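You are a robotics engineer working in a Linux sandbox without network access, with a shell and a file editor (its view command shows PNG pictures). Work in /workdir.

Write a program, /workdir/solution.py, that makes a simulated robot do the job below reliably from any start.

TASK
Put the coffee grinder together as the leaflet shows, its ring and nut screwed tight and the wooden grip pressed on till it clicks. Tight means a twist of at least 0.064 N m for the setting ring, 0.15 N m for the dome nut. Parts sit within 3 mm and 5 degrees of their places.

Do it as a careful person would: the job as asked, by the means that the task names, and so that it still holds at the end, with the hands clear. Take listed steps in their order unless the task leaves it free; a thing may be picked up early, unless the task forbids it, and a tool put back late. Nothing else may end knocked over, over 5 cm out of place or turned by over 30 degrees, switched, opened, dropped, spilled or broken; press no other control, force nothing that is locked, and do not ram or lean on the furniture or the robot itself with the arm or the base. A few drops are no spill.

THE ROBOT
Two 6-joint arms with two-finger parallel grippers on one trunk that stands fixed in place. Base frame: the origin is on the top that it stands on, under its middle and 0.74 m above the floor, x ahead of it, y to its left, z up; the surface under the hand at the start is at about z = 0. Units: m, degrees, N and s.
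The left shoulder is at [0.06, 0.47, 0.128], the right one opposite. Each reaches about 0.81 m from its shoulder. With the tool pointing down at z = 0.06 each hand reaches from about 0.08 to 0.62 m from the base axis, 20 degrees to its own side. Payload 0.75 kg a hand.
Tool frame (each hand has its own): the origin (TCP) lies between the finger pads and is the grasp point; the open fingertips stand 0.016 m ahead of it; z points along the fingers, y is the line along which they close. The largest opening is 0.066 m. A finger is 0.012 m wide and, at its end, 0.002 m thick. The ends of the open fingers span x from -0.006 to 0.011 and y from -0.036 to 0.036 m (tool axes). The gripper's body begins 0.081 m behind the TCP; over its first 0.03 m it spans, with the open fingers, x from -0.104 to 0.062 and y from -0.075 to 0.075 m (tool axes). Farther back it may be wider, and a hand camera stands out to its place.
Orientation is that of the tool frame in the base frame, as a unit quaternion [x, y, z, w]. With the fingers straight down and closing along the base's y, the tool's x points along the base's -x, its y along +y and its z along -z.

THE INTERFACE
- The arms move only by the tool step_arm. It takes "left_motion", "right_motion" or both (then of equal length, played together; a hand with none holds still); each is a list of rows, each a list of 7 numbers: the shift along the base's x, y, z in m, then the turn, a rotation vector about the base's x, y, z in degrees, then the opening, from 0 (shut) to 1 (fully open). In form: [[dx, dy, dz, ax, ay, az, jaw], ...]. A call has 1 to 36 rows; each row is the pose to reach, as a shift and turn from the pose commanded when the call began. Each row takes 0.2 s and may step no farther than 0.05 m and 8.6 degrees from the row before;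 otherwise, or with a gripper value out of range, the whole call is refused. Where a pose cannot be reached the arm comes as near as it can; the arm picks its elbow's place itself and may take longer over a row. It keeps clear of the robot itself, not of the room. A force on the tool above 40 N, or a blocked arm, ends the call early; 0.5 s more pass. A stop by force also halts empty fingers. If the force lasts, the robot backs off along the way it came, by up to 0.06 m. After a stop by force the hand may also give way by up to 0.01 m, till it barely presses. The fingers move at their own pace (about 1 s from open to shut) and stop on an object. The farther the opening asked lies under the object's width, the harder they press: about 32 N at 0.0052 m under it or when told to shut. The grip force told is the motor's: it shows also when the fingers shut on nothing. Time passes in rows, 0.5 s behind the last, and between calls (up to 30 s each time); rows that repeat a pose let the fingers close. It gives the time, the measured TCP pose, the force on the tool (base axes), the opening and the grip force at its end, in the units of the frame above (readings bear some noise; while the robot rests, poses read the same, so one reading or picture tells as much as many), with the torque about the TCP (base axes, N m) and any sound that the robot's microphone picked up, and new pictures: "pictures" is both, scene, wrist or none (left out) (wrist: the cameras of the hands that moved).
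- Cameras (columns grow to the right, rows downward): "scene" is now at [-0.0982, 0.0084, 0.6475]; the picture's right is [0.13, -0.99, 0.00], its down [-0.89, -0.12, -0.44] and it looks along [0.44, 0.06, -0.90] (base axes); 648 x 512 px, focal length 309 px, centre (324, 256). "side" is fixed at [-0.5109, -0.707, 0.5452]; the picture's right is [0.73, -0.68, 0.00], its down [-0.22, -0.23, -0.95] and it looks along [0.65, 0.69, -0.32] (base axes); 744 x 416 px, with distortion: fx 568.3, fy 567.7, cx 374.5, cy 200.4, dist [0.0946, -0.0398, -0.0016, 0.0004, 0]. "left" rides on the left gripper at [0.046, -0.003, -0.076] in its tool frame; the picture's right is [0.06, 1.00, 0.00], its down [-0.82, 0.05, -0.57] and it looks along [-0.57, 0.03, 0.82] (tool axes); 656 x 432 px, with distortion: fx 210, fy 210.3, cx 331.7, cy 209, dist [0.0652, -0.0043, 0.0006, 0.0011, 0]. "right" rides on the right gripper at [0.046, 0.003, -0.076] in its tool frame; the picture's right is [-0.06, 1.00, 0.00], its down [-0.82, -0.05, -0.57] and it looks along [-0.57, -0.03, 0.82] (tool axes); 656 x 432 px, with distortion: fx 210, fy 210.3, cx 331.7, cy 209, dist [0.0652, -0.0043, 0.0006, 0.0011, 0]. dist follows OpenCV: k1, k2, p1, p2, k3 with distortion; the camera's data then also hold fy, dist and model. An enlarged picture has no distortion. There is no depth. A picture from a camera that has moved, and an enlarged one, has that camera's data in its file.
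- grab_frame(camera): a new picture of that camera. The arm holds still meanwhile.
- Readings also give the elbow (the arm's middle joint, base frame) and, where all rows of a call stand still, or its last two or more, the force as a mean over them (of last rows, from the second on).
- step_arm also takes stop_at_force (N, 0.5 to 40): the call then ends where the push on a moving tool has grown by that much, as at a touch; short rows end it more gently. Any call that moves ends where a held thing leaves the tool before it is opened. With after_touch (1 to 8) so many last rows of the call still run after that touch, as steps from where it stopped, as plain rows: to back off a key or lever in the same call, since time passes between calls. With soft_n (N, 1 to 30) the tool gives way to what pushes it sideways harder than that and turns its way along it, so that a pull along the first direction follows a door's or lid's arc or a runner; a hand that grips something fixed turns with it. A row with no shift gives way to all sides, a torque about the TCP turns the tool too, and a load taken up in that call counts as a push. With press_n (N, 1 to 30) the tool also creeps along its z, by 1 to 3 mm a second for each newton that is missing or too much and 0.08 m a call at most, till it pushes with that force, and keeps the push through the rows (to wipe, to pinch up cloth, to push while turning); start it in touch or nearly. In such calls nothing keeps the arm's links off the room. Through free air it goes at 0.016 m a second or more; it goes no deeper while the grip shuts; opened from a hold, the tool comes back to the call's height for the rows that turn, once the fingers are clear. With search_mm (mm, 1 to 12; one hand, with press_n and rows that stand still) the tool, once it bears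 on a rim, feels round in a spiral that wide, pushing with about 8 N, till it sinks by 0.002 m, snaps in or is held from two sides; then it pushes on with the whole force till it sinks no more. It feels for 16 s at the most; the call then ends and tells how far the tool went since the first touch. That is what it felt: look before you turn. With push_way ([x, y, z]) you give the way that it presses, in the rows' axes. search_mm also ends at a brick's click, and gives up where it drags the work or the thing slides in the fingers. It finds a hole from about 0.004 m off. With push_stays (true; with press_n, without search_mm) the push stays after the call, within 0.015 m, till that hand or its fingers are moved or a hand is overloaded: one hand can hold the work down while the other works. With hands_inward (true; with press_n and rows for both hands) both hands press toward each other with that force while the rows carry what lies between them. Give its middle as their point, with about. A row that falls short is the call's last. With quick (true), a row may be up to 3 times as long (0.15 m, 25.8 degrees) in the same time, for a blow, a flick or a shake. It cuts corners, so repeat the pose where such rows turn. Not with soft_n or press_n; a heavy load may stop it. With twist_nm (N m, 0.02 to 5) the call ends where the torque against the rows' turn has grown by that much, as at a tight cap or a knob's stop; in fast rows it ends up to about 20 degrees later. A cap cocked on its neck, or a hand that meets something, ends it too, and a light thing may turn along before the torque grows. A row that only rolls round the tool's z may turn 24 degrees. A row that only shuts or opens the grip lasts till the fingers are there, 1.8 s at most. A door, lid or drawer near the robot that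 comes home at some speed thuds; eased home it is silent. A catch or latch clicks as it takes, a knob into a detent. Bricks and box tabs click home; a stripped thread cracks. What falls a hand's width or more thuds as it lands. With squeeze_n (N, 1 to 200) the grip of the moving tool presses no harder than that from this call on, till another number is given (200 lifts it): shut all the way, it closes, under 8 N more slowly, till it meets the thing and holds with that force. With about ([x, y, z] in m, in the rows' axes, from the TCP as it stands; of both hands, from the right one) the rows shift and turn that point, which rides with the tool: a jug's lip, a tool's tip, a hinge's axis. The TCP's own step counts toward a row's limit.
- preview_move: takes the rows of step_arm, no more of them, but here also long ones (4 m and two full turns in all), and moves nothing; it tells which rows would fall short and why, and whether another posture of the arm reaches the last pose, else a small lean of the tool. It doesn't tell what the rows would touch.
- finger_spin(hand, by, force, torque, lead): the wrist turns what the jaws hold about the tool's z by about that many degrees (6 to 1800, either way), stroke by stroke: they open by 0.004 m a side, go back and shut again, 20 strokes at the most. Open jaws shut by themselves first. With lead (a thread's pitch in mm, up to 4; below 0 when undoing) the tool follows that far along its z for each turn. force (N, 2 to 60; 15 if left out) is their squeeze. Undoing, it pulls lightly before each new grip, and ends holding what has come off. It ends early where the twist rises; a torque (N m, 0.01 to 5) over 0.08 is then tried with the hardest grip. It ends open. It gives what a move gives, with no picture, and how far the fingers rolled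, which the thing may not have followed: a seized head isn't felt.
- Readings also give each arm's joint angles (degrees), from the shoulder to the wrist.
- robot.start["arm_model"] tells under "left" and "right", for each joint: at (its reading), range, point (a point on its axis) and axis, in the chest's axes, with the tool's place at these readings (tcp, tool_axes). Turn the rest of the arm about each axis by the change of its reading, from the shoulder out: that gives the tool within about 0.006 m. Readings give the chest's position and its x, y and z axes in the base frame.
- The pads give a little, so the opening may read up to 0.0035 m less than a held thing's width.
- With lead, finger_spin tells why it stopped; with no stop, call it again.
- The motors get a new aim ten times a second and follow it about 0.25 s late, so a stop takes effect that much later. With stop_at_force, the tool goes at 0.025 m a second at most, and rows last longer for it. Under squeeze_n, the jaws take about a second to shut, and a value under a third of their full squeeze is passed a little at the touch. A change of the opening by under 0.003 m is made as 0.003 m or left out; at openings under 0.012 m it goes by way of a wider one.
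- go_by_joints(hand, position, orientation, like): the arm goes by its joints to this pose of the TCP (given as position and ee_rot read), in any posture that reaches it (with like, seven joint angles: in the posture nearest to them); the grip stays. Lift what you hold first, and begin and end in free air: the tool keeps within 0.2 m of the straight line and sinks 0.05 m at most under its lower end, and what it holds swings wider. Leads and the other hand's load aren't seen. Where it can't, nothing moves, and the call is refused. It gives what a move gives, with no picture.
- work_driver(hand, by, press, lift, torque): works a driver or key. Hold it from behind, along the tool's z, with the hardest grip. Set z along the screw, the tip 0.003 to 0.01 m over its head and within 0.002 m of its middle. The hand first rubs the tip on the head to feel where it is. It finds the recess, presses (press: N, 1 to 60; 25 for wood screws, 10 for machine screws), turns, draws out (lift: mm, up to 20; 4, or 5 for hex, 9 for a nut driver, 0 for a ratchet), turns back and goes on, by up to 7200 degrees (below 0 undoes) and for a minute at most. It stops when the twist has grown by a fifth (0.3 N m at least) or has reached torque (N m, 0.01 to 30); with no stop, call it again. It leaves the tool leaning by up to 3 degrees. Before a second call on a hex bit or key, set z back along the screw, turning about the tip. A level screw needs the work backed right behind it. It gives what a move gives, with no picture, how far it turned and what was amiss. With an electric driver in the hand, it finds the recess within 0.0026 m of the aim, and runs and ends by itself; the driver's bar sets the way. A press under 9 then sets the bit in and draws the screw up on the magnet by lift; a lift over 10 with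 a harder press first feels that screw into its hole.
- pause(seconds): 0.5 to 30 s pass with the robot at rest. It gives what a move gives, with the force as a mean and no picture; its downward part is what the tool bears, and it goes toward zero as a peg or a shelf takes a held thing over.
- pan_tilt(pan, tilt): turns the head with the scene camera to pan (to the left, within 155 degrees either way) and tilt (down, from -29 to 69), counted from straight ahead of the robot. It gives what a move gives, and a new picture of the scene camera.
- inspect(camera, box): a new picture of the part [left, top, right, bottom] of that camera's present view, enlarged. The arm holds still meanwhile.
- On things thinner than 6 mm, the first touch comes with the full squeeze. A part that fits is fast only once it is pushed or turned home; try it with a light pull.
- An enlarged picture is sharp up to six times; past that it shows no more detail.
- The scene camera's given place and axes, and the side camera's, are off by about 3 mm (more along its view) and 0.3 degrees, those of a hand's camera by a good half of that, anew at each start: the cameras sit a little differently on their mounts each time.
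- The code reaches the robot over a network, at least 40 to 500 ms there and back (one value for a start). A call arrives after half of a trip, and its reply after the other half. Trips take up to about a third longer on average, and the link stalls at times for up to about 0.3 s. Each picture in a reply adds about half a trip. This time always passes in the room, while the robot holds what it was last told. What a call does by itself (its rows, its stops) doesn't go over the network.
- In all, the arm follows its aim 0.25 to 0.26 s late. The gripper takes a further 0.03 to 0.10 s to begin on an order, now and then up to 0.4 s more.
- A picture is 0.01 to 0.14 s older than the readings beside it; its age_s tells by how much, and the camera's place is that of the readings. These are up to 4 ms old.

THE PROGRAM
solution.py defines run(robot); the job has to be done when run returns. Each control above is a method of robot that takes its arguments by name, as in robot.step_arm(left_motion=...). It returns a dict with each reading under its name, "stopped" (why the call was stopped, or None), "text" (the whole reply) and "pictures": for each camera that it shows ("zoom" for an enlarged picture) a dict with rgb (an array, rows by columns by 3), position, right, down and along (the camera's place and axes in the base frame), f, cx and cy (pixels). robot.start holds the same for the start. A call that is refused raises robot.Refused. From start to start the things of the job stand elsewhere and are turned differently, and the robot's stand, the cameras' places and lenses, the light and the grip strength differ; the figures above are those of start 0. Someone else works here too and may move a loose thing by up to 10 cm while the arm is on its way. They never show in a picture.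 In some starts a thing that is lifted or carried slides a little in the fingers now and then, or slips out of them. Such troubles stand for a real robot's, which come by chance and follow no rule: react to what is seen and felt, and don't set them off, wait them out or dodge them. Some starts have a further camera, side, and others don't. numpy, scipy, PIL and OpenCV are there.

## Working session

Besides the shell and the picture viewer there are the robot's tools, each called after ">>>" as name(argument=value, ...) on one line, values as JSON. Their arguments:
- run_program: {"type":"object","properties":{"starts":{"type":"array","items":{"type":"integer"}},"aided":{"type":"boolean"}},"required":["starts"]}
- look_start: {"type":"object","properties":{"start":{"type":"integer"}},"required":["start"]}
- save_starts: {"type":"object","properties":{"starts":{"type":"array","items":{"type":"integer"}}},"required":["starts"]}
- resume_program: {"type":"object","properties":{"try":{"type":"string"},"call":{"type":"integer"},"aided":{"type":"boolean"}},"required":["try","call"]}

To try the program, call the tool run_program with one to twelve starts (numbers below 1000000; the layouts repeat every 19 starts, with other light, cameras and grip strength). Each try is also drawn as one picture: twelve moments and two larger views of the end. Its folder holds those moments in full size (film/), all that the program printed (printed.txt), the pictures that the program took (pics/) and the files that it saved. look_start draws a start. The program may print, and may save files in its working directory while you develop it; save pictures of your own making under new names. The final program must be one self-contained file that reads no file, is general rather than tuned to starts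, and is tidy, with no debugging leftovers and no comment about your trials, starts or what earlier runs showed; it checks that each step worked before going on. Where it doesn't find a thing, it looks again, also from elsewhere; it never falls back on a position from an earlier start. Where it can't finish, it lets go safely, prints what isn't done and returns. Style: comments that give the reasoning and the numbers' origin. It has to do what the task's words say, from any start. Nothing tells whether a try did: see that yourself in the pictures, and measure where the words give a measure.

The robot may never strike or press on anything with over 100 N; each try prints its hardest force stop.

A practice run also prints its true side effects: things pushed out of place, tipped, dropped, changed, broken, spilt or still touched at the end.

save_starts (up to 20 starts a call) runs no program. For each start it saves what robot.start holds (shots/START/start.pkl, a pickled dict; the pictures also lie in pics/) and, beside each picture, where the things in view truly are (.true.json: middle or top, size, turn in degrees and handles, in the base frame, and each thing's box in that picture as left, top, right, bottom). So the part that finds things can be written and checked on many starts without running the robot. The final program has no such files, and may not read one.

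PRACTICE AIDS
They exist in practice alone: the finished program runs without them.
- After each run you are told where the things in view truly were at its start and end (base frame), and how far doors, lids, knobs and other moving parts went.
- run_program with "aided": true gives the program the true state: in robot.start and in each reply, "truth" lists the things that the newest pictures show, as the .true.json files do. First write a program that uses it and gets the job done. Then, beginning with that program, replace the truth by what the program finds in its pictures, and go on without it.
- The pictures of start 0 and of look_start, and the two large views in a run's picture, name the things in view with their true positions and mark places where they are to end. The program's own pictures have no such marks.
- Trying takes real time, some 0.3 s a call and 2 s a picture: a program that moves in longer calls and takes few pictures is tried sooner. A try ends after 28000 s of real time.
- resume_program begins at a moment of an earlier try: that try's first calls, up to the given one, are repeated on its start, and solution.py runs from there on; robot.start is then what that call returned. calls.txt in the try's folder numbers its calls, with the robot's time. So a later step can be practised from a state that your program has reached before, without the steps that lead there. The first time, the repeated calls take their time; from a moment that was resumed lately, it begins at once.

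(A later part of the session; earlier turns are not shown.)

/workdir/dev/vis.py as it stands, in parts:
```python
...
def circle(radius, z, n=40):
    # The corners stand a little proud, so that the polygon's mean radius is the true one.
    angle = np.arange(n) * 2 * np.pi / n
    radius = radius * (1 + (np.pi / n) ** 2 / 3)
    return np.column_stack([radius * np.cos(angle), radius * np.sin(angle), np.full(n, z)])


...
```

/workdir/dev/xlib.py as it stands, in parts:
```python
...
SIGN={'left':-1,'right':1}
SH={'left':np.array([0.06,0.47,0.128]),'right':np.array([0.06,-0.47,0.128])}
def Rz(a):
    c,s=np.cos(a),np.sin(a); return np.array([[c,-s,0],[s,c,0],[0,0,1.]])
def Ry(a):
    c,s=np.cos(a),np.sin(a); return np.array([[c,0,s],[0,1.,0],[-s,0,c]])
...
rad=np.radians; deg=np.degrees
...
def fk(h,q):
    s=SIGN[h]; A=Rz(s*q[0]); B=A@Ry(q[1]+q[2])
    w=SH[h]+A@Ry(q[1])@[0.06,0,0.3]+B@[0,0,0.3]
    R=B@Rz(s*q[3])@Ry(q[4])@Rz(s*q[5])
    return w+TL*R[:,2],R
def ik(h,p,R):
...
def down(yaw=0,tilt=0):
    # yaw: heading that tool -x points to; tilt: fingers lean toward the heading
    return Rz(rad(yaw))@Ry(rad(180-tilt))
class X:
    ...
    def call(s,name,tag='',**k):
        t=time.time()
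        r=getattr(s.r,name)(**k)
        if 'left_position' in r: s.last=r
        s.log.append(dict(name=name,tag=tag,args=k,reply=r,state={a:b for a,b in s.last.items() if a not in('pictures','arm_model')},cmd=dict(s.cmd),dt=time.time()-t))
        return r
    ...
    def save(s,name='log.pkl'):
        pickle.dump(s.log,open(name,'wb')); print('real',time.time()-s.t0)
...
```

```bash
cd /workdir/dev; cat > lay.py <<'E'
import json,glob,numpy as np
T={}
for k in range(19):
    d={}
    for f in glob.glob(f'/workdir/shots/{k}/pics/*.true.json'):
        j=json.load(open(f)); j=j if isinstance(j,list) else j.get('things',j)
        for t in j: d[t['name']]=t
    T[k]=d
if __name__=='__main__':
    N=['grinder body','grounds drawer','ring burr','burr shaft','spring','copper hopper','setting ring','star washer','spacer','crank','dome nut','wooden grip']
    print('   '+' '.join(f'{n[-7:]:>9s}' for n in N))
    for k,d in T.items():
        print(f'{k:2d} '+' '.join(('%4.2f/%4.2f'%tuple(np.hypot(d[n]['centre'][0]-0.06,d[n]['centre'][1]-s) for s in (0.47,-0.47))).replace('0.','.').rjust(9) if n in d else ' '*9 for n in N), d['grinder body']['centre'][:2],d['grinder body']['yaw'])
    import cv2
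    im=np.full((4*420,5*300,3),255,np.uint8)
    for k,d in T.items():
        o=np.array([(k%5)*300,(k//5)*420]); 
        P=lambda p:tuple(np.round(o+[p[0]*420+10,(0.66-p[1])*400]).astype(int))
        cv2.putText(im,str(k),tuple(o+[270,20]),0,0.6,(0,0,0))
        cv2.rectangle(im,tuple(o),tuple(o+[299,419]),(200,200,200))
        cv2.circle(im,P((0,0)),20,(0,0,0)); cv2.circle(im,P((0.06,0.47)),30,(0,0,0))
        for n,t in d.items():
            if 'size' not in t: continue
            a=np.radians(t['yaw']); R=np.array([[np.cos(a),-np.sin(a)],[np.sin(a),np.cos(a)]]); s=np.array(t['size'][:2])/2; c=np.array(t['centre'][:2])
            if c[1]<-0.38: continue
            col={'grinder body':(0,0,160),'grounds drawer':(0,150,200),'copper hopper':(0,80,255),'ring burr':(90,90,90),'parts board':(0,180,0),'crank':(200,0,0),'burr shaft':(200,0,200)}.get(n,(0,0,0))
            cv2.polylines(im,[np.array([P(c+R@(s*u)) for u in ((1,1),(1,-1),(-1,-1),(-1,1))])],True,col)
            if n=='grinder body': cv2.arrowedLine(im,P(c),P(c+R@[0,-0.17]),col)
            if n in('spring','setting ring','spacer','dome nut','wooden grip','star washer'): cv2.putText(im,{'spring':'sp','setting ring':'R','spacer':'c','dome nut':'N','wooden grip':'G','star washer':'w'}[n],P(c+[0.015,0]),0,0.35,(0,0,0))
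    cv2.imwrite('/workdir/pics/lay.png',im)
E
python3 lay.py
```

```text
     er body    drawer   ng burr   r shaft    spring    hopper   ng ring    washer    spacer     crank   ome nut   en grip
 0   .46/.65   .24/.77   .14/.80   .69/.41   .70/.54   .38/.87   .43/.78   .61/.44   .62/.70   .51/.45   .33/.67   .39/.58 [0.351, 0.108] -63.0
 1   .39/.71   .40/.55  .18/1.01   .73/.47   .75/.54   .36/.94   .50/.47   .65/.47   .47/.81   .73/.35   .62/.62   .55/.66 [0.327, 0.189] 117.0
 2   .49/.56   .17/.82   .25/.70   .70/.41   .61/.34   .29/.85   .57/.37   .62/.42   .54/.62   .77/.49   .79/.36   .49/.46 [0.285, 0.039] -51.0
 3   .38/.62   .22/.75   .17/.77   .74/.29   .69/.43   .39/.75   .51/.59   .67/.31   .44/.50   .78/.48   .47/.48   .53/.48 [0.216, 0.126] -86.0
 4   .45/.68   .21/.84   .17/.95   .77/.38   .56/.62   .37/.90   .33/.66   .69/.41   .43/.56   .49/.50   .59/.67   .67/.59 [0.366, 0.14] -82.0
 5   .51/.56   .35/.67  .15/1.01   .69/.44   .61/.36   .28/.88   .63/.63   .62/.43   .56/.38   .68/.55   .28/.68   .38/.57 [0.315, 0.027] -7.0
 6   .50/.53   .27/.83   .43/.81   .83/.41   .66/.33   .39/.69   .24/.74   .75/.39   .63/.53   .86/.27   .63/.48   .63/.32 [0.267, 0.018] -100.0
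 7   .39/.64   .23/.76   .16/.94   .77/.53   .50/.54   .40/.84   .44/.74   .69/.57   .52/.63   .67/.48   .41/.53   .85/.38 [0.264, 0.134] -19.0
 8   .47/.62   .30/.74   .24/.99   .66/.43   .64/.54   .38/.89   .73/.47   .59/.45   .57/.37   .37/.60   .71/.34   .41/.76 [0.332, 0.085] -15.0
 9   .47/.61   .28/.75   .16/.81   .73/.48   .60/.58   .44/.78   .64/.65   .66/.47   .81/.37   .50/.47   .80/.33   .54/.50 [0.319, 0.083] -84.0
10   .25/.71   .49/.70  .27/1.06   .64/.51   .37/.81   .34/.93   .33/.77   .56/.52   .56/.62   .45/.59   .38/.59   .69/.35 [0.145, 0.236] 68.0
11   .48/.57   .30/.65   .28/.77   .76/.40   .66/.50   .34/.88   .38/.72   .68/.40   .58/.45   .45/.51   .83/.24   .66/.57 [0.292, 0.051] 8.0
12   .34/.65   .25/.81   .18/.77   .79/.40   .57/.68   .22/.97   .60/.74   .71/.42   .41/.71   .67/.33   .50/.55   .40/.85 [0.201, 0.162] -178.0
13   .38/.72   .16/.79  .16/1.09   .57/.51   .50/.79  .30/1.07   .23/.88   .49/.54   .23/.72   .62/.62   .64/.42   .68/.38 [0.327, 0.197] 119.0
14   .39/.58   .39/.75   .29/.73   .69/.43   .54/.51  .19/1.03   .45/.64   .62/.43   .60/.64   .74/.27   .50/.73   .54/.68 [0.177, 0.096] 118.0
15   .29/.69   .28/.98   .19/.82   .71/.36   .41/.55   .35/.77   .41/.59   .63/.40   .53/.66   .54/.41   .50/.49   .53/.57 [0.195, 0.21] 178.0
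16   .50/.48   .37/.78   .25/.71   .73/.58   .87/.32   .52/.65   .34/.68   .66/.54   .88/.39   .75/.36   .86/.46   .75/.24 [0.201, -0.012] 126.0
17   .36/.87   .15/.91   .35/.63   .73/.41   .52/.56   .44/.68   .43/.56   .65/.44   .58/.54   .73/.33   .56/.59   .56/.76 [0.396, 0.332] -29.0
18   .47/.60   .24/.70   .35/.74   .81/.33   .64/.53   .29/.91   .27/.71   .73/.36   .65/.57   .66/.37   .56/.39   .46/.50 [0.314, 0.076] 34.0
```

View /workdir/pics/lay.png

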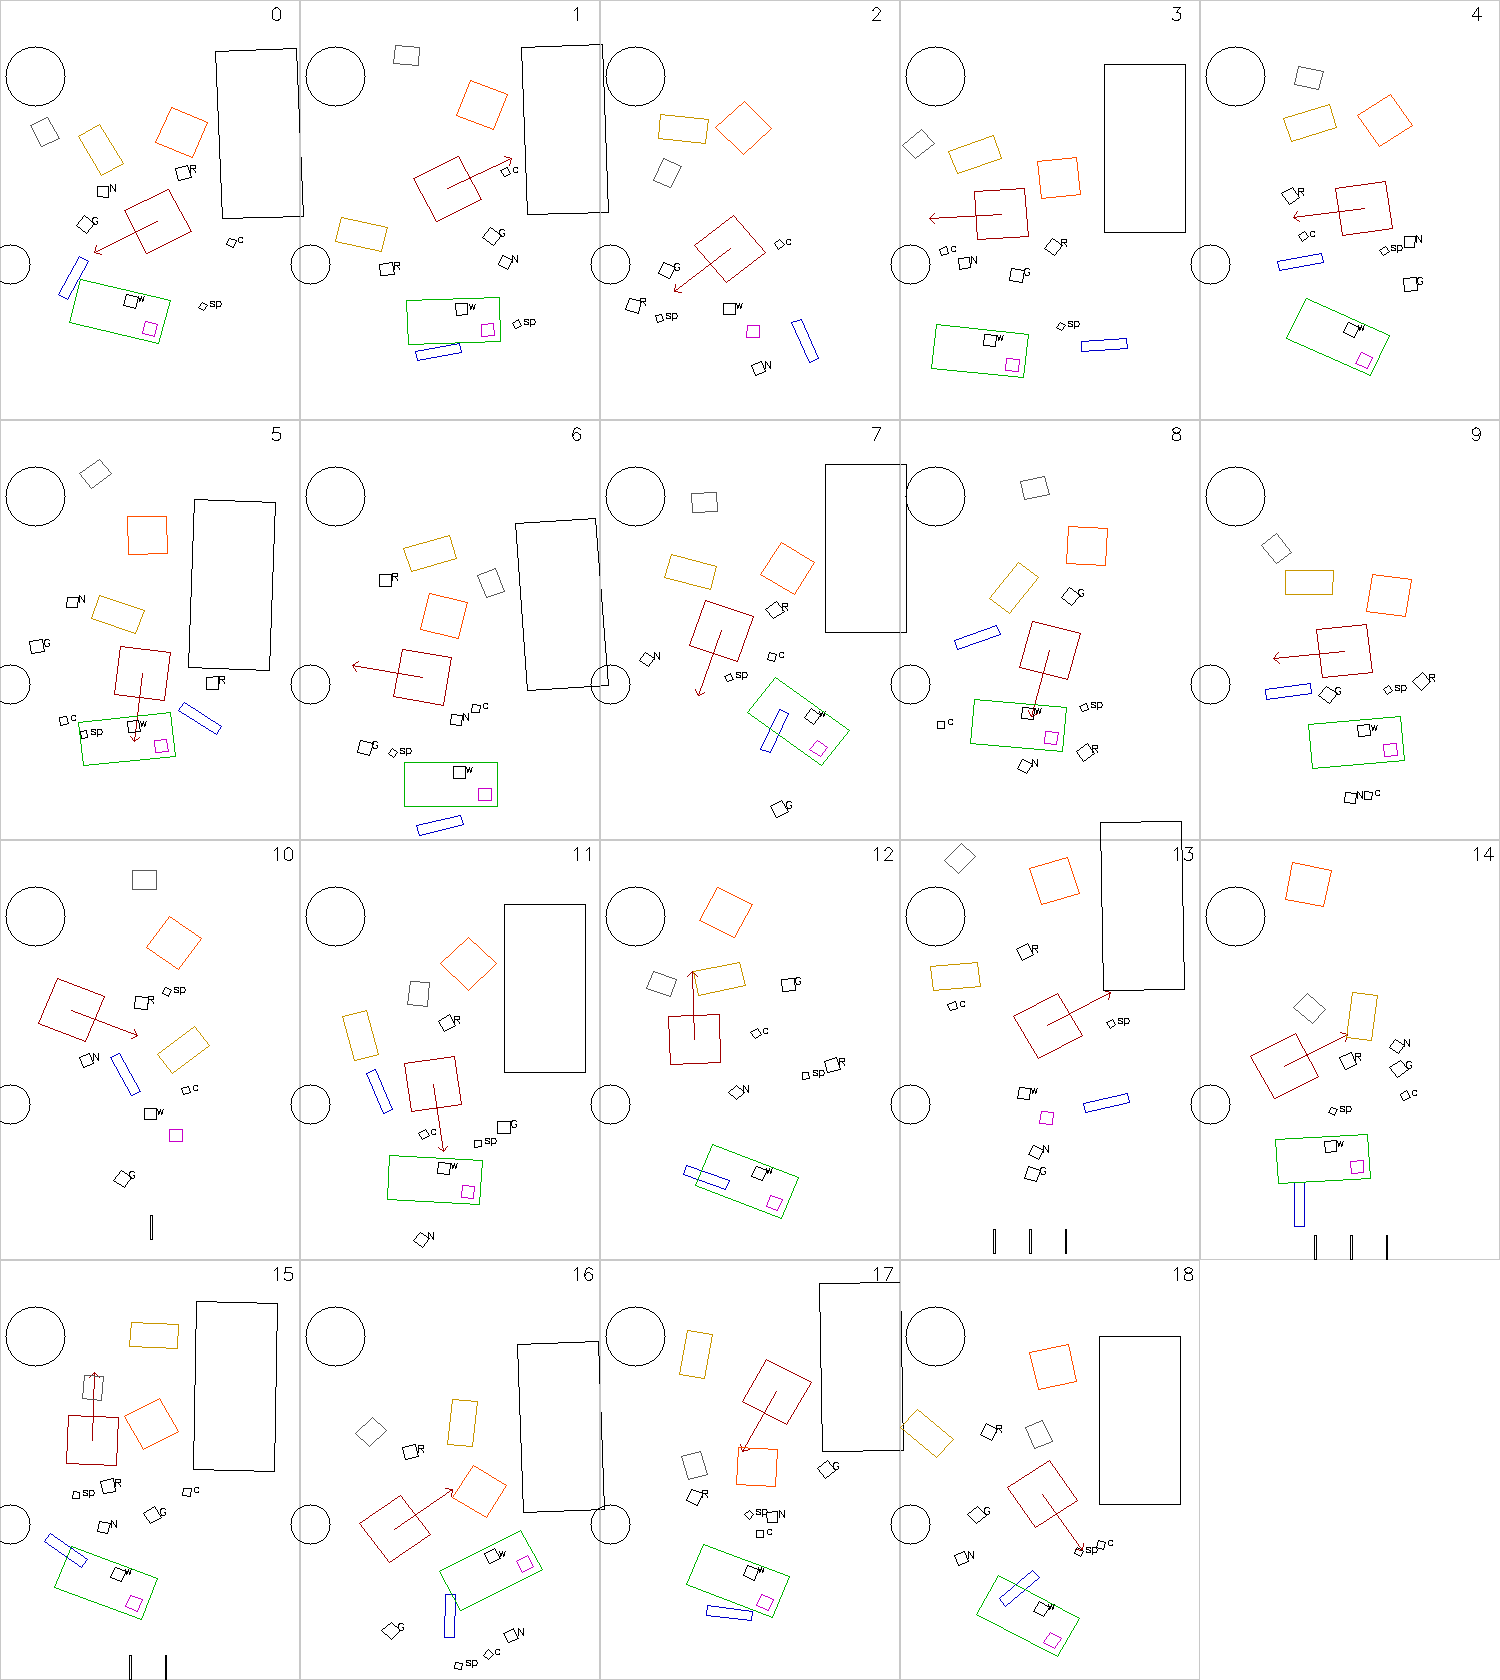

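```bash
cd /workdir/dev; cat > a6.py <<'E'
import pickle,numpy as np,xlib
from scipy.spatial.transform import Rotation as Rot
np.set_printoptions(precision=2,suppress=True,linewidth=220,formatter={'float':lambda v:'%5.2f'%v})
for run in ('007_start18','007_start7'):
    L=pickle.load(open(f'/workdir/runs/{run}/log.pkl','rb'))
    Q=lambda st:xlib.ik('left',np.array(st['left_position']),Rot.from_quat(st['left_ee_rot']).as_matrix())
    for i,e in enumerate(L):
        if 'q0' in e and e['tag'] in('big',):
            q=Q(e['state']); q0=e['q0']; qq=Q(L[i-3]['state']); g=e['Q'][-1]
            r2=0.06*np.cos(q[1])+0.3*np.sin(q[1]); r3=0.3*np.sin(q[1]+q[2])
            print('r %.2f %.2f'%(r2+r3,r3),'dir',np.sign(q0-qq).astype(int),'q-c',np.degrees(q0-g),'| moved',np.degrees(q-q0),'q-c',np.degrees(q-e['Q'][0]))
    print()
e=L[20]['reply']; print({k:v for k,v in e.items() if k not in('text','truth','pictures')})
E
python3 a6.py
```

```text
r 0.44 0.30 dir [-1 -1  1  1 -1 -1] q-c [ 0.15  2.35 -0.03 -0.13  0.26  0.41] | moved [-0.13 -1.10  0.33  0.17 -0.47 -0.39] q-c [ 0.27  2.30  0.30 -0.26  0.29  0.42]
r 0.31 0.29 dir [ 1 -1  1 -1 -1  1] q-c [-0.18  2.01 -0.32  0.83  0.59 -0.33] | moved [ 0.59 -1.25  1.15 -1.29 -0.73  1.12] q-c [ 0.16  1.81 -0.02 -0.16  0.36  0.39]
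r 0.49 0.30 dir [-1  1 -1  1  1 -1] q-c [ 0.13 -0.44  1.81 -0.30 -0.96  0.13] | moved [-0.20  1.63 -1.81  0.35  1.17 -0.30] q-c [ 0.18  0.14  0.85 -0.25 -0.29  0.23]
r 0.53 0.30 dir [ 1  1 -1 -1  1 -1] q-c [-0.11  0.14  1.11  0.16 -0.50  0.60] | moved [ 0.25  0.09 -0.66 -0.10  0.41 -0.61] q-c [-0.12  1.28  1.30  0.37 -0.59  0.39]
r 0.47 0.30 dir [-1 -1  1  1 -1  1] q-c [ 0.09  2.42 -0.15  0.09  0.33 -0.40] | moved [-0.05 -0.70  0.41 -0.14 -0.20  0.83] q-c [ 0.28  2.78 -0.59  0.26  0.63  0.03]
r 0.37 0.29 dir [-1 -1  1 -1  1  1] q-c [ 0.43  1.98 -0.05 -0.04 -0.21 -0.03] | moved [-0.19 -1.28  0.94  0.01  0.18  0.22] q-c [ 0.49  1.75  0.04 -0.03 -0.53  0.18]
r 0.19 0.30 dir [ 1 -1  1 -1 -1 -1] q-c [-0.21  1.53 -0.27  0.22  0.44  0.21] | moved [ 0.73 -1.40  1.03 -0.50 -0.50  0.07] q-c [ 0.27  1.18 -0.09  0.03  0.45  0.67]
r 0.25 0.30 dir [-1  1 -1  1  1 -1] q-c [-0.17 -0.10  0.75  0.02 -0.21  0.02] | moved [ 0.11  0.77 -0.60  0.09  0.39 -0.16] q-c [-0.30 -0.38  1.00  0.11 -0.32 -0.14]
r 0.27 0.30 dir [-1  1 -1  1  1  1] q-c [ 0.19 -0.21  0.69 -0.12  0.07 -0.46] | moved [-0.25  1.33 -0.71  0.14 -0.13  0.75] q-c [ 0.19  0.07  0.84 -0.28  0.43 -0.12]
r 0.31 0.29 dir [ 1  1 -1 -1 -1  1] q-c [-0.17 -0.07  0.27  0.05  0.37 -0.50] | moved [ 0.14  1.07 -0.42 -0.01 -0.48  0.74] q-c [-0.28 -0.05  0.70  0.33  0.39 -0.17]
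r 0.35 0.29 dir [ 1  1 -1  1 -1 -1] q-c [-0.37 -0.02  0.88  0.03  0.38  0.20] | moved [ 0.41  0.11 -0.69 -0.23 -0.56 -0.05] q-c [-0.21  0.09  1.04 -0.21  0.32  0.55]
r 0.43 0.30 dir [ 1  1 -1 -1  1  1] q-c [-0.16  0.02  1.01  0.19 -0.40 -0.34] | moved [ 0.24  0.26 -0.77 -0.38  0.41  0.30] q-c [-0.17  0.27  1.09  0.11 -0.49 -0.44]
r 0.32 0.29 dir [-1 -1  1  1 -1 -1] q-c [ 0.26  1.92 -0.28 -0.25  0.53  0.50] | moved [-0.29 -1.13  0.80  0.40 -0.45 -0.79] q-c [ 0.21  1.84 -0.33 -0.15  0.59  0.11]
r 0.46 0.30 dir [ 1  1 -1 -1  1  1] q-c [-0.23 -0.17  1.29  0.12 -0.58 -0.37] | moved [ 0.33  1.49 -1.43 -0.24  0.93  0.38] q-c [-0.15  0.28  0.71  0.18 -0.15 -0.39]
r 0.46 0.30 dir [ 1  1 -1 -1  1 -1] q-c [-0.13  0.28  0.44  0.17  0.04  0.28] | moved [ 0.18  0.06 -0.47 -0.28 -0.02 -0.52] q-c [-0.20  1.39  0.82  0.19  0.02  0.16]
r 0.19 0.29 dir [-1 -1  1 -1 -1 -1] q-c [ 0.13  1.31 -0.31  0.24  0.69  0.27] | moved [-0.28 -1.30  1.12 -0.16 -0.62 -0.64] q-c [ 0.10  1.06 -0.04  0.38  0.57  0.03]
r 0.29 0.29 dir [-1  1 -1  1  1  1] q-c [-0.17 -0.15  0.75  0.14 -0.08 -0.76] | moved [ 0.07  1.17 -0.80 -0.05  0.49  0.90] q-c [-0.35 -0.03  0.80  0.39 -0.10 -0.26]
r 0.20 0.29 dir [ 1 -1  1 -1 -1  1] q-c [-0.46  1.42 -0.15  0.56  0.27 -0.23] | moved [ 0.57 -1.31  0.98 -0.54 -0.55  0.51] q-c [-0.14  1.16 -0.01  0.32  0.22 -0.12]
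r 0.40 0.30 dir [-1  1 -1  1  1 -1] q-c [ 0.11  0.12  0.59 -0.19 -0.08  0.18] | moved [-0.08 -0.00 -0.51  0.19  0.03 -0.21] q-c [ 0.29  1.17  0.93 -0.30 -0.54  0.37]
r 0.20 0.29 dir [ 1 -1  1 -1 -1  1] q-c [-0.49  1.14 -0.07  0.28  0.18 -0.70] | moved [ 0.51 -1.01  0.74 -0.37 -0.16  1.00] q-c [-0.23  1.18 -0.18  0.22  0.52 -0.10]

r 0.36 0.30 dir [-1 -1  1  1 -1 -1] q-c [ 0.27  2.05 -0.28 -0.30  0.41  0.49] | moved [-0.43 -1.17  1.06  0.53 -0.65 -0.65] q-c [ 0.09  1.93 -0.06 -0.07  0.25  0.23]
r 0.23 0.29 dir [ 1 -1  1 -1 -1  1] q-c [-0.14  1.53 -0.16  0.46  0.12  0.07] | moved [ 0.33 -1.21  0.92 -0.48 -0.32 -0.14] q-c [-0.06  1.37 -0.10  0.28  0.31  0.34]
r 0.41 0.30 dir [-1  1 -1  1  1 -1] q-c [ 0.12 -0.37  1.40 -0.19 -0.46  0.05] | moved [-0.18  1.29 -1.04  0.30  0.59 -0.31] q-c [ 0.19 -0.13  1.21 -0.19 -0.37  0.14]
r 0.46 0.30 dir [ 1  1 -1 -1  1 -1] q-c [-0.29 -0.08  1.25  0.18 -0.43  0.43] | moved [ 0.34  1.22 -1.04 -0.13  0.54 -0.59] q-c [-0.20  0.08  1.05  0.35 -0.39  0.23]
r 0.39 0.29 dir [-1 -1  1  1 -1  1] q-c [ 0.04  2.18 -0.00 -0.05  0.04 -0.73] | moved [-0.13 -1.23  0.35  0.11 -0.50  0.72] q-c [ 0.16  2.00  0.35 -0.23  0.04 -0.42]
r 0.30 0.29 dir [-1 -1  1 -1 -1  1] q-c [ 0.07  1.78 -0.29  0.32  0.51 -0.86] | moved [-0.28 -1.10  0.89 -0.22 -0.43  0.67] q-c [ 0.04  1.73 -0.25  0.40  0.58 -0.59]
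r 0.37 0.30 dir [-1  1 -1  1  1 -1] q-c [ 0.15 -0.15  1.07 -0.04 -0.35  0.39] | moved [-0.16  1.40 -1.32  0.06  0.82 -0.33] q-c [ 0.24  0.20  0.60  0.02 -0.03  0.46]
r 0.39 0.30 dir [-1  1 -1  1  1  1] q-c [ 0.10 -0.07  0.98 -0.14 -0.40 -0.57] | moved [-0.15  0.95 -0.67  0.17  0.54  0.75] q-c [ 0.20 -0.17  1.16 -0.27 -0.36 -0.22]
r 0.28 0.29 dir [-1 -1  1  1 -1 -1] q-c [ 0.44  1.69 -0.39 -0.74  0.60  0.78] | moved [-0.58 -0.87  0.92  0.84 -0.55 -1.15] q-c [ 0.11  1.87 -0.31 -0.20  0.54  0.04]
r 0.37 0.30 dir [ 1  1 -1 -1  1  1] q-c [-0.06 -0.03  0.89  0.01 -0.28  0.01] | moved [ 0.18  0.35 -1.08 -0.08  0.47  0.20] q-c [-0.13  0.32  0.67 -0.06 -0.30  0.21]
r 0.24 0.29 dir [ 1 -1  1  1 -1 -1] q-c [-0.36  1.75 -0.40 -0.14  0.60  0.28] | moved [ 0.44 -1.32  1.16  0.26 -0.88 -0.54] q-c [-0.17  1.48 -0.08 -0.18  0.21  0.13]
r 0.38 0.29 dir [ 1  1 -1 -1  1  1] q-c [-0.16 -0.09  1.06 -0.06 -0.36 -0.45] | moved [ 0.13  1.13 -1.03  0.03  0.72  0.74] q-c [-0.28 -0.01  0.89 -0.33 -0.14 -0.11]
r 0.39 0.30 dir [ 1  1 -1 -1  1 -1] q-c [-0.05  0.20  0.79  0.01 -0.19  0.40] | moved [ 0.03 -0.08 -0.66 -0.07  0.17 -0.42] q-c [-0.27  1.16  0.99 -0.06 -0.51  0.38]
r 0.26 0.29 dir [ 1 -1  1 -1 -1 -1] q-c [-0.12  1.59 -0.23  0.21  0.34  0.18] | moved [ 0.14 -0.99  0.72  0.07 -0.24 -0.62] q-c [-0.23  1.65 -0.36  0.58  0.60 -0.04]
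r 0.35 0.29 dir [-1  1 -1  1  1  1] q-c [ 0.21 -0.04  1.01 -0.16 -0.19 -0.45] | moved [-0.32  0.23 -0.98  0.23  0.36  0.46] q-c [ 0.14  0.19  0.88 -0.22 -0.32 -0.39]
r 0.27 0.30 dir [-1 -1  1 -1  1  1] q-c [ 0.15  1.53 -0.01  0.07 -0.41 -0.27] | moved [-0.28 -1.07  0.01 -0.16  0.77  0.38] q-c [ 0.13  1.52 -0.00  0.21 -0.14 -0.29]

{'stopped': None, 't': 37.6, 'left_position': [0.2598, 0.1395, 0.1518], 'left_ee_rot': [0.492, 0.87, 0.011, -0.023], 'left_contact_force': [-1.4, 2.4, -1.6], 'left_wrist_torque': [-0.09, -0.08, 0.02], 'left_grip_width': 0.0659, 'left_grip_force': 0.1, 'left_joint angles': [58.7, 8.6, 0.0, 93.9, 0.2, 80.5, -0.3], 'left_elbow': [0.114, 0.3822, 0.4161], 'right_position': [0.2316, -0.681, 0.2923], 'right_ee_rot': [0.424, 0.905, 0.009, 0.0], 'right_contact_force': [0.8, -1.4, 0.1], 'right_wrist_torque': [0.03, 0.0, -0.02], 'right_grip_width': 0.0659, 'right_grip_force': 0.2, 'right_joint angles': [-51.5, -15.1, 0.0, 93.8, 0.9, 101.8, -1.2], 'right_elbow': [0.0468, -0.454, 0.4329], "left joints allow a turn about the tool's z of": [170.0, -170.0], 'chest position': [-0.0, -0.0, 0.1279], 'chest axes': [[1.0, 0.0, 0.0], [0.0, 1.0, 0.0], [0.0, 0.0, 1.0]], 'head pan, tilt': [10.7, 59.3]}
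```

```bash
cd /workdir/dev; cat e2.py | head -50; cat a4.py
```

```text
def run(robot):
    x=X(robot)
    T={t['name']:t for t in robot.start['truth']} if isinstance(robot.start['truth'],list) else None
    if T is None: print(robot.start['truth']); return
    def view(h,name,c,tilt,roll,dist,dh=0,margin=1.25):
        mp,mR=mount(x,h); c=np.array(c,float)
        hd=deg(np.arctan2(*(c-SH[h])[1::-1]))+dh
        R=down(hd,tilt)@Rz(rad(roll))
        p=c-dist*(R@mR[:,2])-R@mp
        if ik(h,p,R) is None: print('no ik',name,tilt,roll); return
        p0,R0=x.cmd[h]
        if p0[2]<0.19 and ik(h,np.r_[p0[:2],0.2],R0) is not None: goq(x,h,np.r_[p0[:2],0.2],R0)
        if p[2]<0.19 and ik(h,np.r_[p[:2],0.2],R) is not None: goq(x,h,np.r_[p[:2],0.2],R)
        goq(x,h,p,R,tag=name)
        x.call('pause',seconds=0.5)
        r=x.call('grab_frame',camera=h,tag=name)
        b=[t for t in r['truth'] if t['name']==name]
        if not b or 'box' not in b[0]: print('unseen',name,b); return
        l,t,rr,bb=b[0]['box']; u,v=(l+rr)/2,(t+bb)/2
        w=max((rr-l)*margin,(bb-t)*margin*656/432,110)/2; hh=w*432/656
        box=[int(max(0,u-w)),int(max(0,v-hh)),int(min(656,u+w)),int(min(432,v+hh))]
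        x.call('inspect',camera=h,box=box,tag=name)
    C=lambda n:T[n]['centre']
    goq(x,'right',[0.25,-0.4,0.28],down(20))
    h='left'
    view(h,'grinder body',C('grinder body'),35,170,0.22)
    view(h,'grinder body',C('grinder body'),25,0,0.22,dh=40)
    view(h,'copper hopper',C('copper hopper'),35,170,0.18)
    view(h,'copper hopper',C('copper hopper'),40,0,0.2)
    view(h,'setting ring',C('setting ring'),35,170,0.15)
    view(h,'setting ring',C('setting ring'),20,0,0.16)
    view(h,'grounds drawer',C('grounds drawer'),35,170,0.18)
    view(h,'dome nut',C('dome nut'),25,0,0.16)
    view(h,'wooden grip',C('wooden grip'),30,0,0.16)
    view(h,'ring burr',C('ring burr'),-10,0,0.15)
    goq(x,'left',[0.3,0.4,0.28],down(-20))
    h='right'
    view(h,'burr shaft',C('burr shaft'),40,0,0.2)
    view(h,'star washer',C('star washer'),30,0,0.16,dh=20)
    view(h,'star washer',C('star washer'),35,170,0.15)
    view(h,'spring',C('spring'),25,0,0.16,dh=-30)
    view(h,'crank',C('crank'),35,170,0.17)
    view(h,'crank',C('crank'),30,0,0.17)
    x.save()
from xlib import *
import sys
np.set_printoptions(precision=2,suppress=True,linewidth=200)
for run in sys.argv[1:]:
  L=pickle.load(open(f'../runs/{run}/log.pkl','rb')); h='left'; print(run)
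  for e in L:
    st=e['state']; p=np.array(st[h+'_position']); R=Rot.from_quat(st[h+'_ee_rot']).as_matrix()
    if e['tag'] in('relax','gbj'): print(e['tag'],deg(ik(h,p,R)-ik(h,*e['cmd'][h])))
    if 'Q' not in e or e['tag'][0]=='j': continue
    q=ik(h,p,R); qt=e['Q'][-1]
    print(f"{e['tag']:5s}{len(e['Q'])}",'want',deg(qt-e['q0']),'err',deg(q-qt),'xyz',((p-fk(h,qt)[0])*1000).round(1))
```

```bash
cd /workdir/dev; cat > e5.py <<'E'
def run(robot):
    x=X(robot); rng=np.random.default_rng(1); h='left'
    def gbj(h,p,R):
        r=x.call('go_by_joints',hand=h,position=list(map(float,p)),orientation=list(map(float,Rot.from_matrix(R).as_quat())),tag='gbj'); x.cmd[h]=(np.array(p),R)
    def send(h,Q,tag):
        p0,R0=x.cmd[h]; C=[fk(h,q) for q in Q]
        rows=[[*map(float,a-p0),*map(float,Rot.from_matrix(b@R0.T).as_rotvec(degrees=True)),x.jaw[h]] for a,b in C]
        x.cmd[h]=C[-1]
        r=x.call('step_arm',tag=tag,**{h+'_motion':rows}); x.log[-1]['Q']=Q
    p,R=np.array([0.3,0.15,0.24]),down(-53); gbj(h,p,R); q=ik(h,p,R)
    for k in range(8): send(h,[q],'same')
    for d,n in ((0.1,25),(-0.1,35),(0.3,14),(-0.3,14)):
        for k in range(n):
            q=q+rad(d); send(h,[q,q],f'{d}')
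    x.save()
E
cat xlib.py e5.py > ../solution.py
```

```text
(no output)
```

>>> run_program(starts=[3,7])

```text
start 3: the program ran to its end; ended at 120 s after 97 calls; force stops 0; side effects: none; picture: runs/008_start3/film.png
truly, at the start (base frame, m): grinder body middle [0.216, 0.126, 0.049], turned -86.0 degrees; grounds drawer middle [0.154, 0.274, 0.02], turned -70.0 degrees; ring burr middle [0.019, 0.301, 0.012], turned -138.0 degrees; burr shaft middle [0.243, -0.251, 0.075], turned -96.0 degrees; spring middle [0.358, -0.155, 0.012], turned 144.0 degrees; copper hopper middle [0.353, 0.216, 0.03], turned 6.0 degrees; star washer middle [0.189, -0.19, 0.02], turned -96.0 degrees; spacer middle [0.08, 0.033, 0.007], turned -161.0 degrees; crank middle [0.461, -0.201, 0.013], turned 4.0 degrees; setting ring middle [0.341, 0.044, 0.007], turned 52.0 degrees; dome nut middle [0.129, 0.003, 0.01], turned -83.0 degrees; wooden grip middle [0.254, -0.027, 0.018], turned 82.0 degrees; parts board middle [0.166, -0.217, 0.015], turned -96.0 degrees; grinder leaflet middle [0.559, 0.29, 0.133], turned -90.0 degrees; leaf pane middle [0.285, -0.457, 0.046], turned -90.0 degrees; amber pane middle [0.37, -0.457, 0.046], turned -90.0 degrees
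truly, at the end (base frame, m): grinder body middle [0.216, 0.126, 0.049], turned -86.0 degrees; grounds drawer middle [0.154, 0.274, 0.02], turned -70.0 degrees; ring burr middle [0.019, 0.301, 0.012], turned -138.0 degrees; burr shaft middle [0.243, -0.251, 0.075], turned -96.0 degrees; spring middle [0.358, -0.155, 0.012], turned 144.0 degrees; copper hopper middle [0.353, 0.216, 0.03], turned 6.0 degrees; star washer middle [0.189, -0.19, 0.02], turned -96.0 degrees; spacer middle [0.08, 0.033, 0.007], turned -161.0 degrees; crank middle [0.461, -0.201, 0.013], turned 4.0 degrees; setting ring middle [0.341, 0.044, 0.007], turned 52.0 degrees; dome nut middle [0.129, 0.003, 0.01], turned -83.0 degrees; wooden grip middle [0.254, -0.027, 0.018], turned 82.0 degrees; parts board middle [0.166, -0.217, 0.015], turned -96.0 degrees; grinder leaflet middle [0.559, 0.29, 0.133], turned -90.0 degrees; leaf pane middle [0.285, -0.457, 0.046], turned -90.0 degrees; amber pane middle [0.37, -0.457, 0.046], turned -90.0 degrees
real 139.06080269813538

start 7: the program ran to its end; ended at 98 s after 97 calls; force stops 0; side effects: none; picture: runs/008_start7/film.png
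truly, at the start (base frame, m): grinder body middle [0.264, 0.134, 0.049], turned -19.0 degrees; grounds drawer middle [0.191, 0.281, 0.02], turned -105.0 degrees; ring burr middle [0.223, 0.455, 0.012], turned -177.0 degrees; burr shaft middle [0.496, -0.16, 0.075], turned -127.0 degrees; spring middle [0.283, 0.017, 0.012], turned 116.0 degrees; copper hopper middle [0.422, 0.289, 0.03], turned -32.0 degrees; star washer middle [0.481, -0.08, 0.02], turned -127.0 degrees; spacer middle [0.384, 0.068, 0.007], turned 165.0 degrees; crank middle [0.391, -0.117, 0.021], turned 66.0 degrees; setting ring middle [0.392, 0.186, 0.007], turned -143.0 degrees; dome nut middle [0.087, 0.062, 0.01], turned 144.0 degrees; wooden grip middle [0.402, -0.311, 0.018], turned -150.0 degrees; parts board middle [0.447, -0.092, 0.015], turned -127.0 degrees; grinder leaflet middle [0.609, 0.34, 0.133], turned -90.0 degrees; blue pane middle [0.25, -0.407, 0.046], turned -90.0 degrees; leaf pane middle [0.335, -0.407, 0.046], turned -90.0 degrees
truly, at the end (base frame, m): grinder body middle [0.264, 0.134, 0.049], turned -19.0 degrees; grounds drawer middle [0.191, 0.281, 0.02], turned -105.0 degrees; ring burr middle [0.223, 0.455, 0.012], turned -177.0 degrees; burr shaft middle [0.496, -0.16, 0.075], turned -127.0 degrees; spring middle [0.283, 0.017, 0.012], turned 116.0 degrees; copper hopper middle [0.422, 0.289, 0.03], turned -32.0 degrees; star washer middle [0.481, -0.08, 0.02], turned -127.0 degrees; spacer middle [0.384, 0.068, 0.007], turned 165.0 degrees; crank middle [0.391, -0.117, 0.021], turned 66.0 degrees; setting ring middle [0.392, 0.186, 0.007], turned -143.0 degrees; dome nut middle [0.087, 0.062, 0.01], turned 144.0 degrees; wooden grip middle [0.402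, -0.311, 0.018], turned -150.0 degrees; parts board middle [0.447, -0.092, 0.015], turned -127.0 degrees; grinder leaflet middle [0.609, 0.34, 0.133], turned -90.0 degrees; blue pane middle [0.25, -0.407, 0.046], turned -90.0 degrees; leaf pane middle [0.335, -0.407, 0.046], turned -90.0 degrees
real 118.93181228637695
```

```bash
cd /workdir/dev; cat > a7.py <<'E'
import pickle,numpy as np,xlib
from scipy.spatial.transform import Rotation as Rot
from scipy.optimize import least_squares
import cv2
np.set_printoptions(precision=2,suppress=True,linewidth=220,formatter={'float':lambda v:'%5.2f'%v})
def Q(st,h='left'):
    p=np.array(st[h+'_position']); R=Rot.from_quat(st[h+'_ee_rot']).as_matrix(); a=np.radians(np.array(st[h+'_joint angles'])[[0,1,3,4,5,6]])
    def r(q):
        P,M=xlib.fk(h,q); el=xlib.SH[h]+xlib.Rz(xlib.SIGN[h]*q[0])@xlib.Ry(q[1])@[0.06,0,0.3]
        return np.r_[(P-p)/0.0001,Rot.from_matrix(M@R.T).as_rotvec()/0.001,(q-a)/0.001,(el-st[h+'_elbow'])/0.0001]
    s=least_squares(r,a); return s.x,s.fun,a
im=np.full((1200,1400,3),255,np.uint8)
for c,run in enumerate(('008_start3','008_start7')):
    L=pickle.load(open(f'/workdir/runs/{run}/log.pkl','rb'))
    D=[];F=[];A=[];C=[]
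    for e in L:
        if 'Q' in e:
            q,f,a=Q(e['state']); D.append(np.degrees(q)); F.append(f); A.append(np.degrees(a)); C.append(np.degrees(e['Q'][-1]))
    D,F,A,C=map(np.array,(D,F,A,C)); print(F.mean(0)); print(F.std(0))
    for j in range(6):
        y0=j*200+100+(40 if j in(1,2) else 0); k=60 if j in (1,2) else 120
        cv2.line(im,(c*700,y0),(c*700+690,y0),(200,200,200))
        for i in range(len(D)):
            cv2.circle(im,(c*700+7*i+5,int(y0-k*(D[i,j]-C[i,j]))),2,(0,0,0),-1)
    if c==0:
        for i in range(0,45): print(L[i+1]['tag'].ljust(5),D[i]-D[0],D[i]-C[i],A[i])
cv2.imwrite('../pics/a.png',im)
E
python3 a7.py
```

```text
[ 0.25 -0.16  0.49  0.45  0.48 -0.38 -0.07 -1.20  1.31  0.07 -0.17  0.37  0.44 -0.84  0.30]
[ 0.60  0.70  0.49  0.93  0.80  0.48  0.59  0.79  0.91  0.76  0.76  0.47  2.32  1.81  3.34]
same  [ 0.00  0.00  0.00  0.00  0.00  0.00] [ 0.00  2.10 -0.01 -0.15  0.23  0.27] [53.10 10.10 77.60 -0.20 94.60  0.40]
same  [ 0.00 -0.02  0.02  0.00  0.01  0.00] [ 0.00  2.08  0.01 -0.15  0.23  0.27] [53.10 10.00 77.70 -0.20 94.60  0.40]
same  [ 0.10 -0.09  0.08 -0.11 -0.04  0.05] [ 0.10  2.01  0.07 -0.26  0.19  0.32] [53.20 10.00 77.70 -0.20 94.60  0.40]
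same  [ 0.09 -0.10  0.07 -0.12 -0.02  0.04] [ 0.09  2.01  0.06 -0.27  0.21  0.31] [53.20 10.00 77.70 -0.20 94.60  0.40]
same  [ 0.02 -0.19  0.17  0.01 -0.12  0.01] [ 0.02  1.91  0.16 -0.14  0.11  0.28] [53.20 10.00 77.70 -0.10 94.50  0.40]
same  [ 0.03 -0.20  0.17  0.01 -0.11  0.02] [ 0.03  1.90  0.16 -0.13  0.12  0.29] [53.20  9.90 77.70 -0.10 94.50  0.40]
same  [ 0.02 -0.21  0.15  0.01 -0.08  0.01] [ 0.02  1.89  0.14 -0.14  0.15  0.28] [53.20  9.90 77.70 -0.10 94.50  0.40]
same  [ 0.02 -0.22  0.16  0.01 -0.08  0.01] [ 0.02  1.88  0.14 -0.14  0.14  0.28] [53.20  9.90 77.80 -0.10 94.50  0.40]
0.1   [ 0.04 -0.22  0.14  0.02 -0.08  0.02] [-0.06  1.78  0.03 -0.23  0.05  0.19] [53.20  9.90 77.80 -0.10 94.50  0.40]
0.1   [ 0.03 -0.25  0.31  0.17 -0.15 -0.16] [-0.17  1.65  0.10 -0.17 -0.12 -0.08] [53.20  9.80 77.90  0.00 94.40  0.20]
0.1   [ 0.14 -0.32  0.68  0.32 -0.23 -0.10] [-0.16  1.48  0.37 -0.12 -0.30 -0.13] [53.30  9.80 78.30  0.20 94.40  0.30]
0.1   [ 0.32 -0.38  0.77  0.37  0.10  0.04] [-0.08  1.32  0.35 -0.17 -0.07 -0.09] [53.40  9.80 78.30  0.20 94.80  0.40]
0.1   [ 0.32 -0.39  0.80  0.53  0.06  0.05] [-0.18  1.21  0.29 -0.12 -0.21 -0.18] [53.40  9.80 78.30  0.40 94.70  0.40]
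0.1   [ 0.45 -0.41  0.81  0.56  0.18  0.08] [-0.15  1.09  0.20 -0.18 -0.20 -0.24] [53.60  9.70 78.40  0.40 94.80  0.50]
0.1   [ 0.44 -0.41  0.83  0.86  0.26  0.09] [-0.26  0.99  0.11  0.02 -0.21 -0.34] [53.60  9.70 78.40  0.70 94.90  0.50]
0.1   [ 0.46 -0.40  0.85  1.01  0.76  0.11] [-0.34  0.90  0.04  0.06  0.19 -0.42] [53.60  9.70 78.40  0.80 95.40  0.50]
0.1   [ 0.66 -0.40  1.12  1.02  0.54  0.31] [-0.24  0.80  0.21 -0.02 -0.14 -0.32] [53.80  9.70 78.70  0.80 95.20  0.70]
0.1   [ 0.79 -0.48  1.23  1.00  0.81  0.37] [-0.21  0.62  0.22 -0.15  0.04 -0.36] [53.90  9.70 78.70  0.90 95.50  0.70]
0.1   [ 0.83 -0.48  1.23  1.02  0.81  0.44] [-0.27  0.52  0.12 -0.23 -0.06 -0.39] [53.90  9.70 78.70  0.90 95.50  0.80]
0.1   [ 0.95 -0.38  1.16  1.11  0.94  0.55] [-0.25  0.52 -0.05 -0.23 -0.03 -0.38] [54.10  9.80 78.70  1.00 95.50  0.90]
0.1   [ 1.19 -0.37  1.31  1.15  1.05  0.83] [-0.11  0.43 -0.00 -0.30 -0.02 -0.20] [54.30  9.80 78.90  1.00 95.70  1.20]
0.1   [ 1.19 -0.37  1.56  1.25  0.97  0.83] [-0.20  0.33  0.15 -0.29 -0.21 -0.30] [54.30  9.80 79.20  1.10 95.60  1.20]
0.1   [ 1.24 -0.06  1.53  1.63  1.43  0.89] [-0.26  0.54  0.02 -0.02  0.15 -0.34] [54.40 10.00 79.20  1.40 96.00  1.30]
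0.1   [ 1.29 -0.05  1.54  1.63  1.42  0.96] [-0.31  0.45 -0.08 -0.11  0.05 -0.36] [54.50 10.10 79.20  1.40 96.00  1.40]
0.1   [ 1.59  0.02  1.65  1.55  1.46  1.21] [-0.11  0.42 -0.06 -0.30 -0.01 -0.22] [54.70 10.10 79.20  1.40 96.10  1.60]
0.1   [ 1.64  0.22  1.69  1.84  1.63  1.29] [-0.15  0.52 -0.12 -0.11  0.06 -0.23] [54.80 10.30 79.30  1.70 96.20  1.70]
0.1   [ 1.68  0.27  1.74  1.87  1.85  1.36] [-0.22  0.47 -0.17 -0.18  0.18 -0.26] [54.80 10.30 79.40  1.70 96.40  1.70]
0.1   [ 1.94  0.40  1.76  1.93  1.97  1.55] [-0.06  0.50 -0.26 -0.21  0.19 -0.18] [55.10 10.40 79.40  1.80 96.50  1.90]
0.1   [ 2.00  0.41  2.18  1.97  1.84  1.62] [-0.10  0.41  0.07 -0.27 -0.03 -0.21] [55.20 10.40 79.80  1.80 96.40  2.00]
0.1   [ 2.09  0.36  2.34  2.03  1.78  1.59] [-0.11  0.26  0.13 -0.32 -0.19 -0.34] [55.20 10.50 79.90  1.90 96.40  2.00]
0.1   [ 2.09  0.46  2.38  2.37  2.00  1.65] [-0.21  0.26  0.06 -0.08 -0.07 -0.38] [55.20 10.60 79.90  2.20 96.70  2.00]
0.1   [ 2.27  0.77  2.32  2.32  2.16  1.79] [-0.13  0.47 -0.10 -0.23 -0.01 -0.34] [55.40 10.80 79.90  2.20 96.70  2.10]
0.1   [ 2.45  0.78  2.38  2.34  2.22  1.90] [-0.05  0.38 -0.13 -0.31 -0.05 -0.33] [55.60 10.90 80.00  2.20 96.80  2.30]
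-0.1  [ 2.45  0.79  2.47  2.34  2.33  1.90] [ 0.05  0.49  0.06 -0.20  0.15 -0.23] [55.60 10.90 80.10  2.20 96.90  2.30]
-0.1  [ 2.45  0.83  2.47  2.35  2.14  1.90] [ 0.15  0.63  0.15 -0.10  0.06 -0.13] [55.60 11.00 80.10  2.20 96.80  2.30]
-0.1  [ 2.34  0.92  2.37  2.41  2.22  1.80] [ 0.14  0.82  0.16  0.06  0.24 -0.13] [55.50 11.00 80.00  2.20 96.80  2.20]
-0.1  [ 2.18  0.90  2.35  2.31  2.07  1.61] [ 0.08  0.90  0.24  0.06  0.19 -0.21] [55.30 11.00 80.00  2.10 96.60  2.00]
-0.1  [ 2.12  0.92  2.33  2.25  1.96  1.66] [ 0.12  1.02  0.32  0.11  0.19 -0.07] [55.30 11.00 79.90  2.10 96.50  2.00]
-0.1  [ 2.11  0.91  2.30  2.02  1.81  1.59] [ 0.21  1.11  0.38 -0.03  0.14 -0.03] [55.20 11.00 79.90  1.90 96.40  2.00]
-0.1  [ 1.98  0.91  2.24  1.94  1.73  1.43] [ 0.18  1.21  0.43 -0.01  0.16 -0.10] [55.10 11.00 79.90  1.90 96.30  1.80]
-0.1  [ 1.94  0.92  2.16  1.74  1.82  1.40] [ 0.24  1.32  0.45 -0.11  0.35 -0.03] [55.00 11.00 79.80  1.60 96.40  1.80]
-0.1  [ 1.86  0.91  2.14  1.67  1.65  1.36] [ 0.26  1.41  0.53 -0.08  0.27  0.04] [54.90 11.00 79.80  1.60 96.20  1.70]
-0.1  [ 1.53  0.84  1.83  1.85  1.55  1.13] [ 0.03  1.44  0.32  0.20  0.28 -0.10] [54.70 11.00 79.40  1.60 96.20  1.50]
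-0.1  [ 1.36  0.81  1.81  1.79  1.42  0.99] [-0.04  1.51  0.40  0.24  0.25 -0.13] [54.50 10.90 79.40  1.60 96.00  1.40]
-0.1  [ 1.37  0.81  1.79  1.38  1.12  0.98] [ 0.07  1.61  0.48 -0.07  0.05 -0.04] [54.50 10.90 79.40  1.20 95.70  1.40]
[ 0.17 -0.16  0.51  0.47  0.38 -0.42 -0.10 -1.31  1.30  0.02 -0.23  0.42  0.78 -0.78  0.60]
[ 0.66  0.73  0.55  0.89  0.77  0.49  0.63  0.82  0.97  0.80  0.89  0.48  2.47  1.99  3.02]
```

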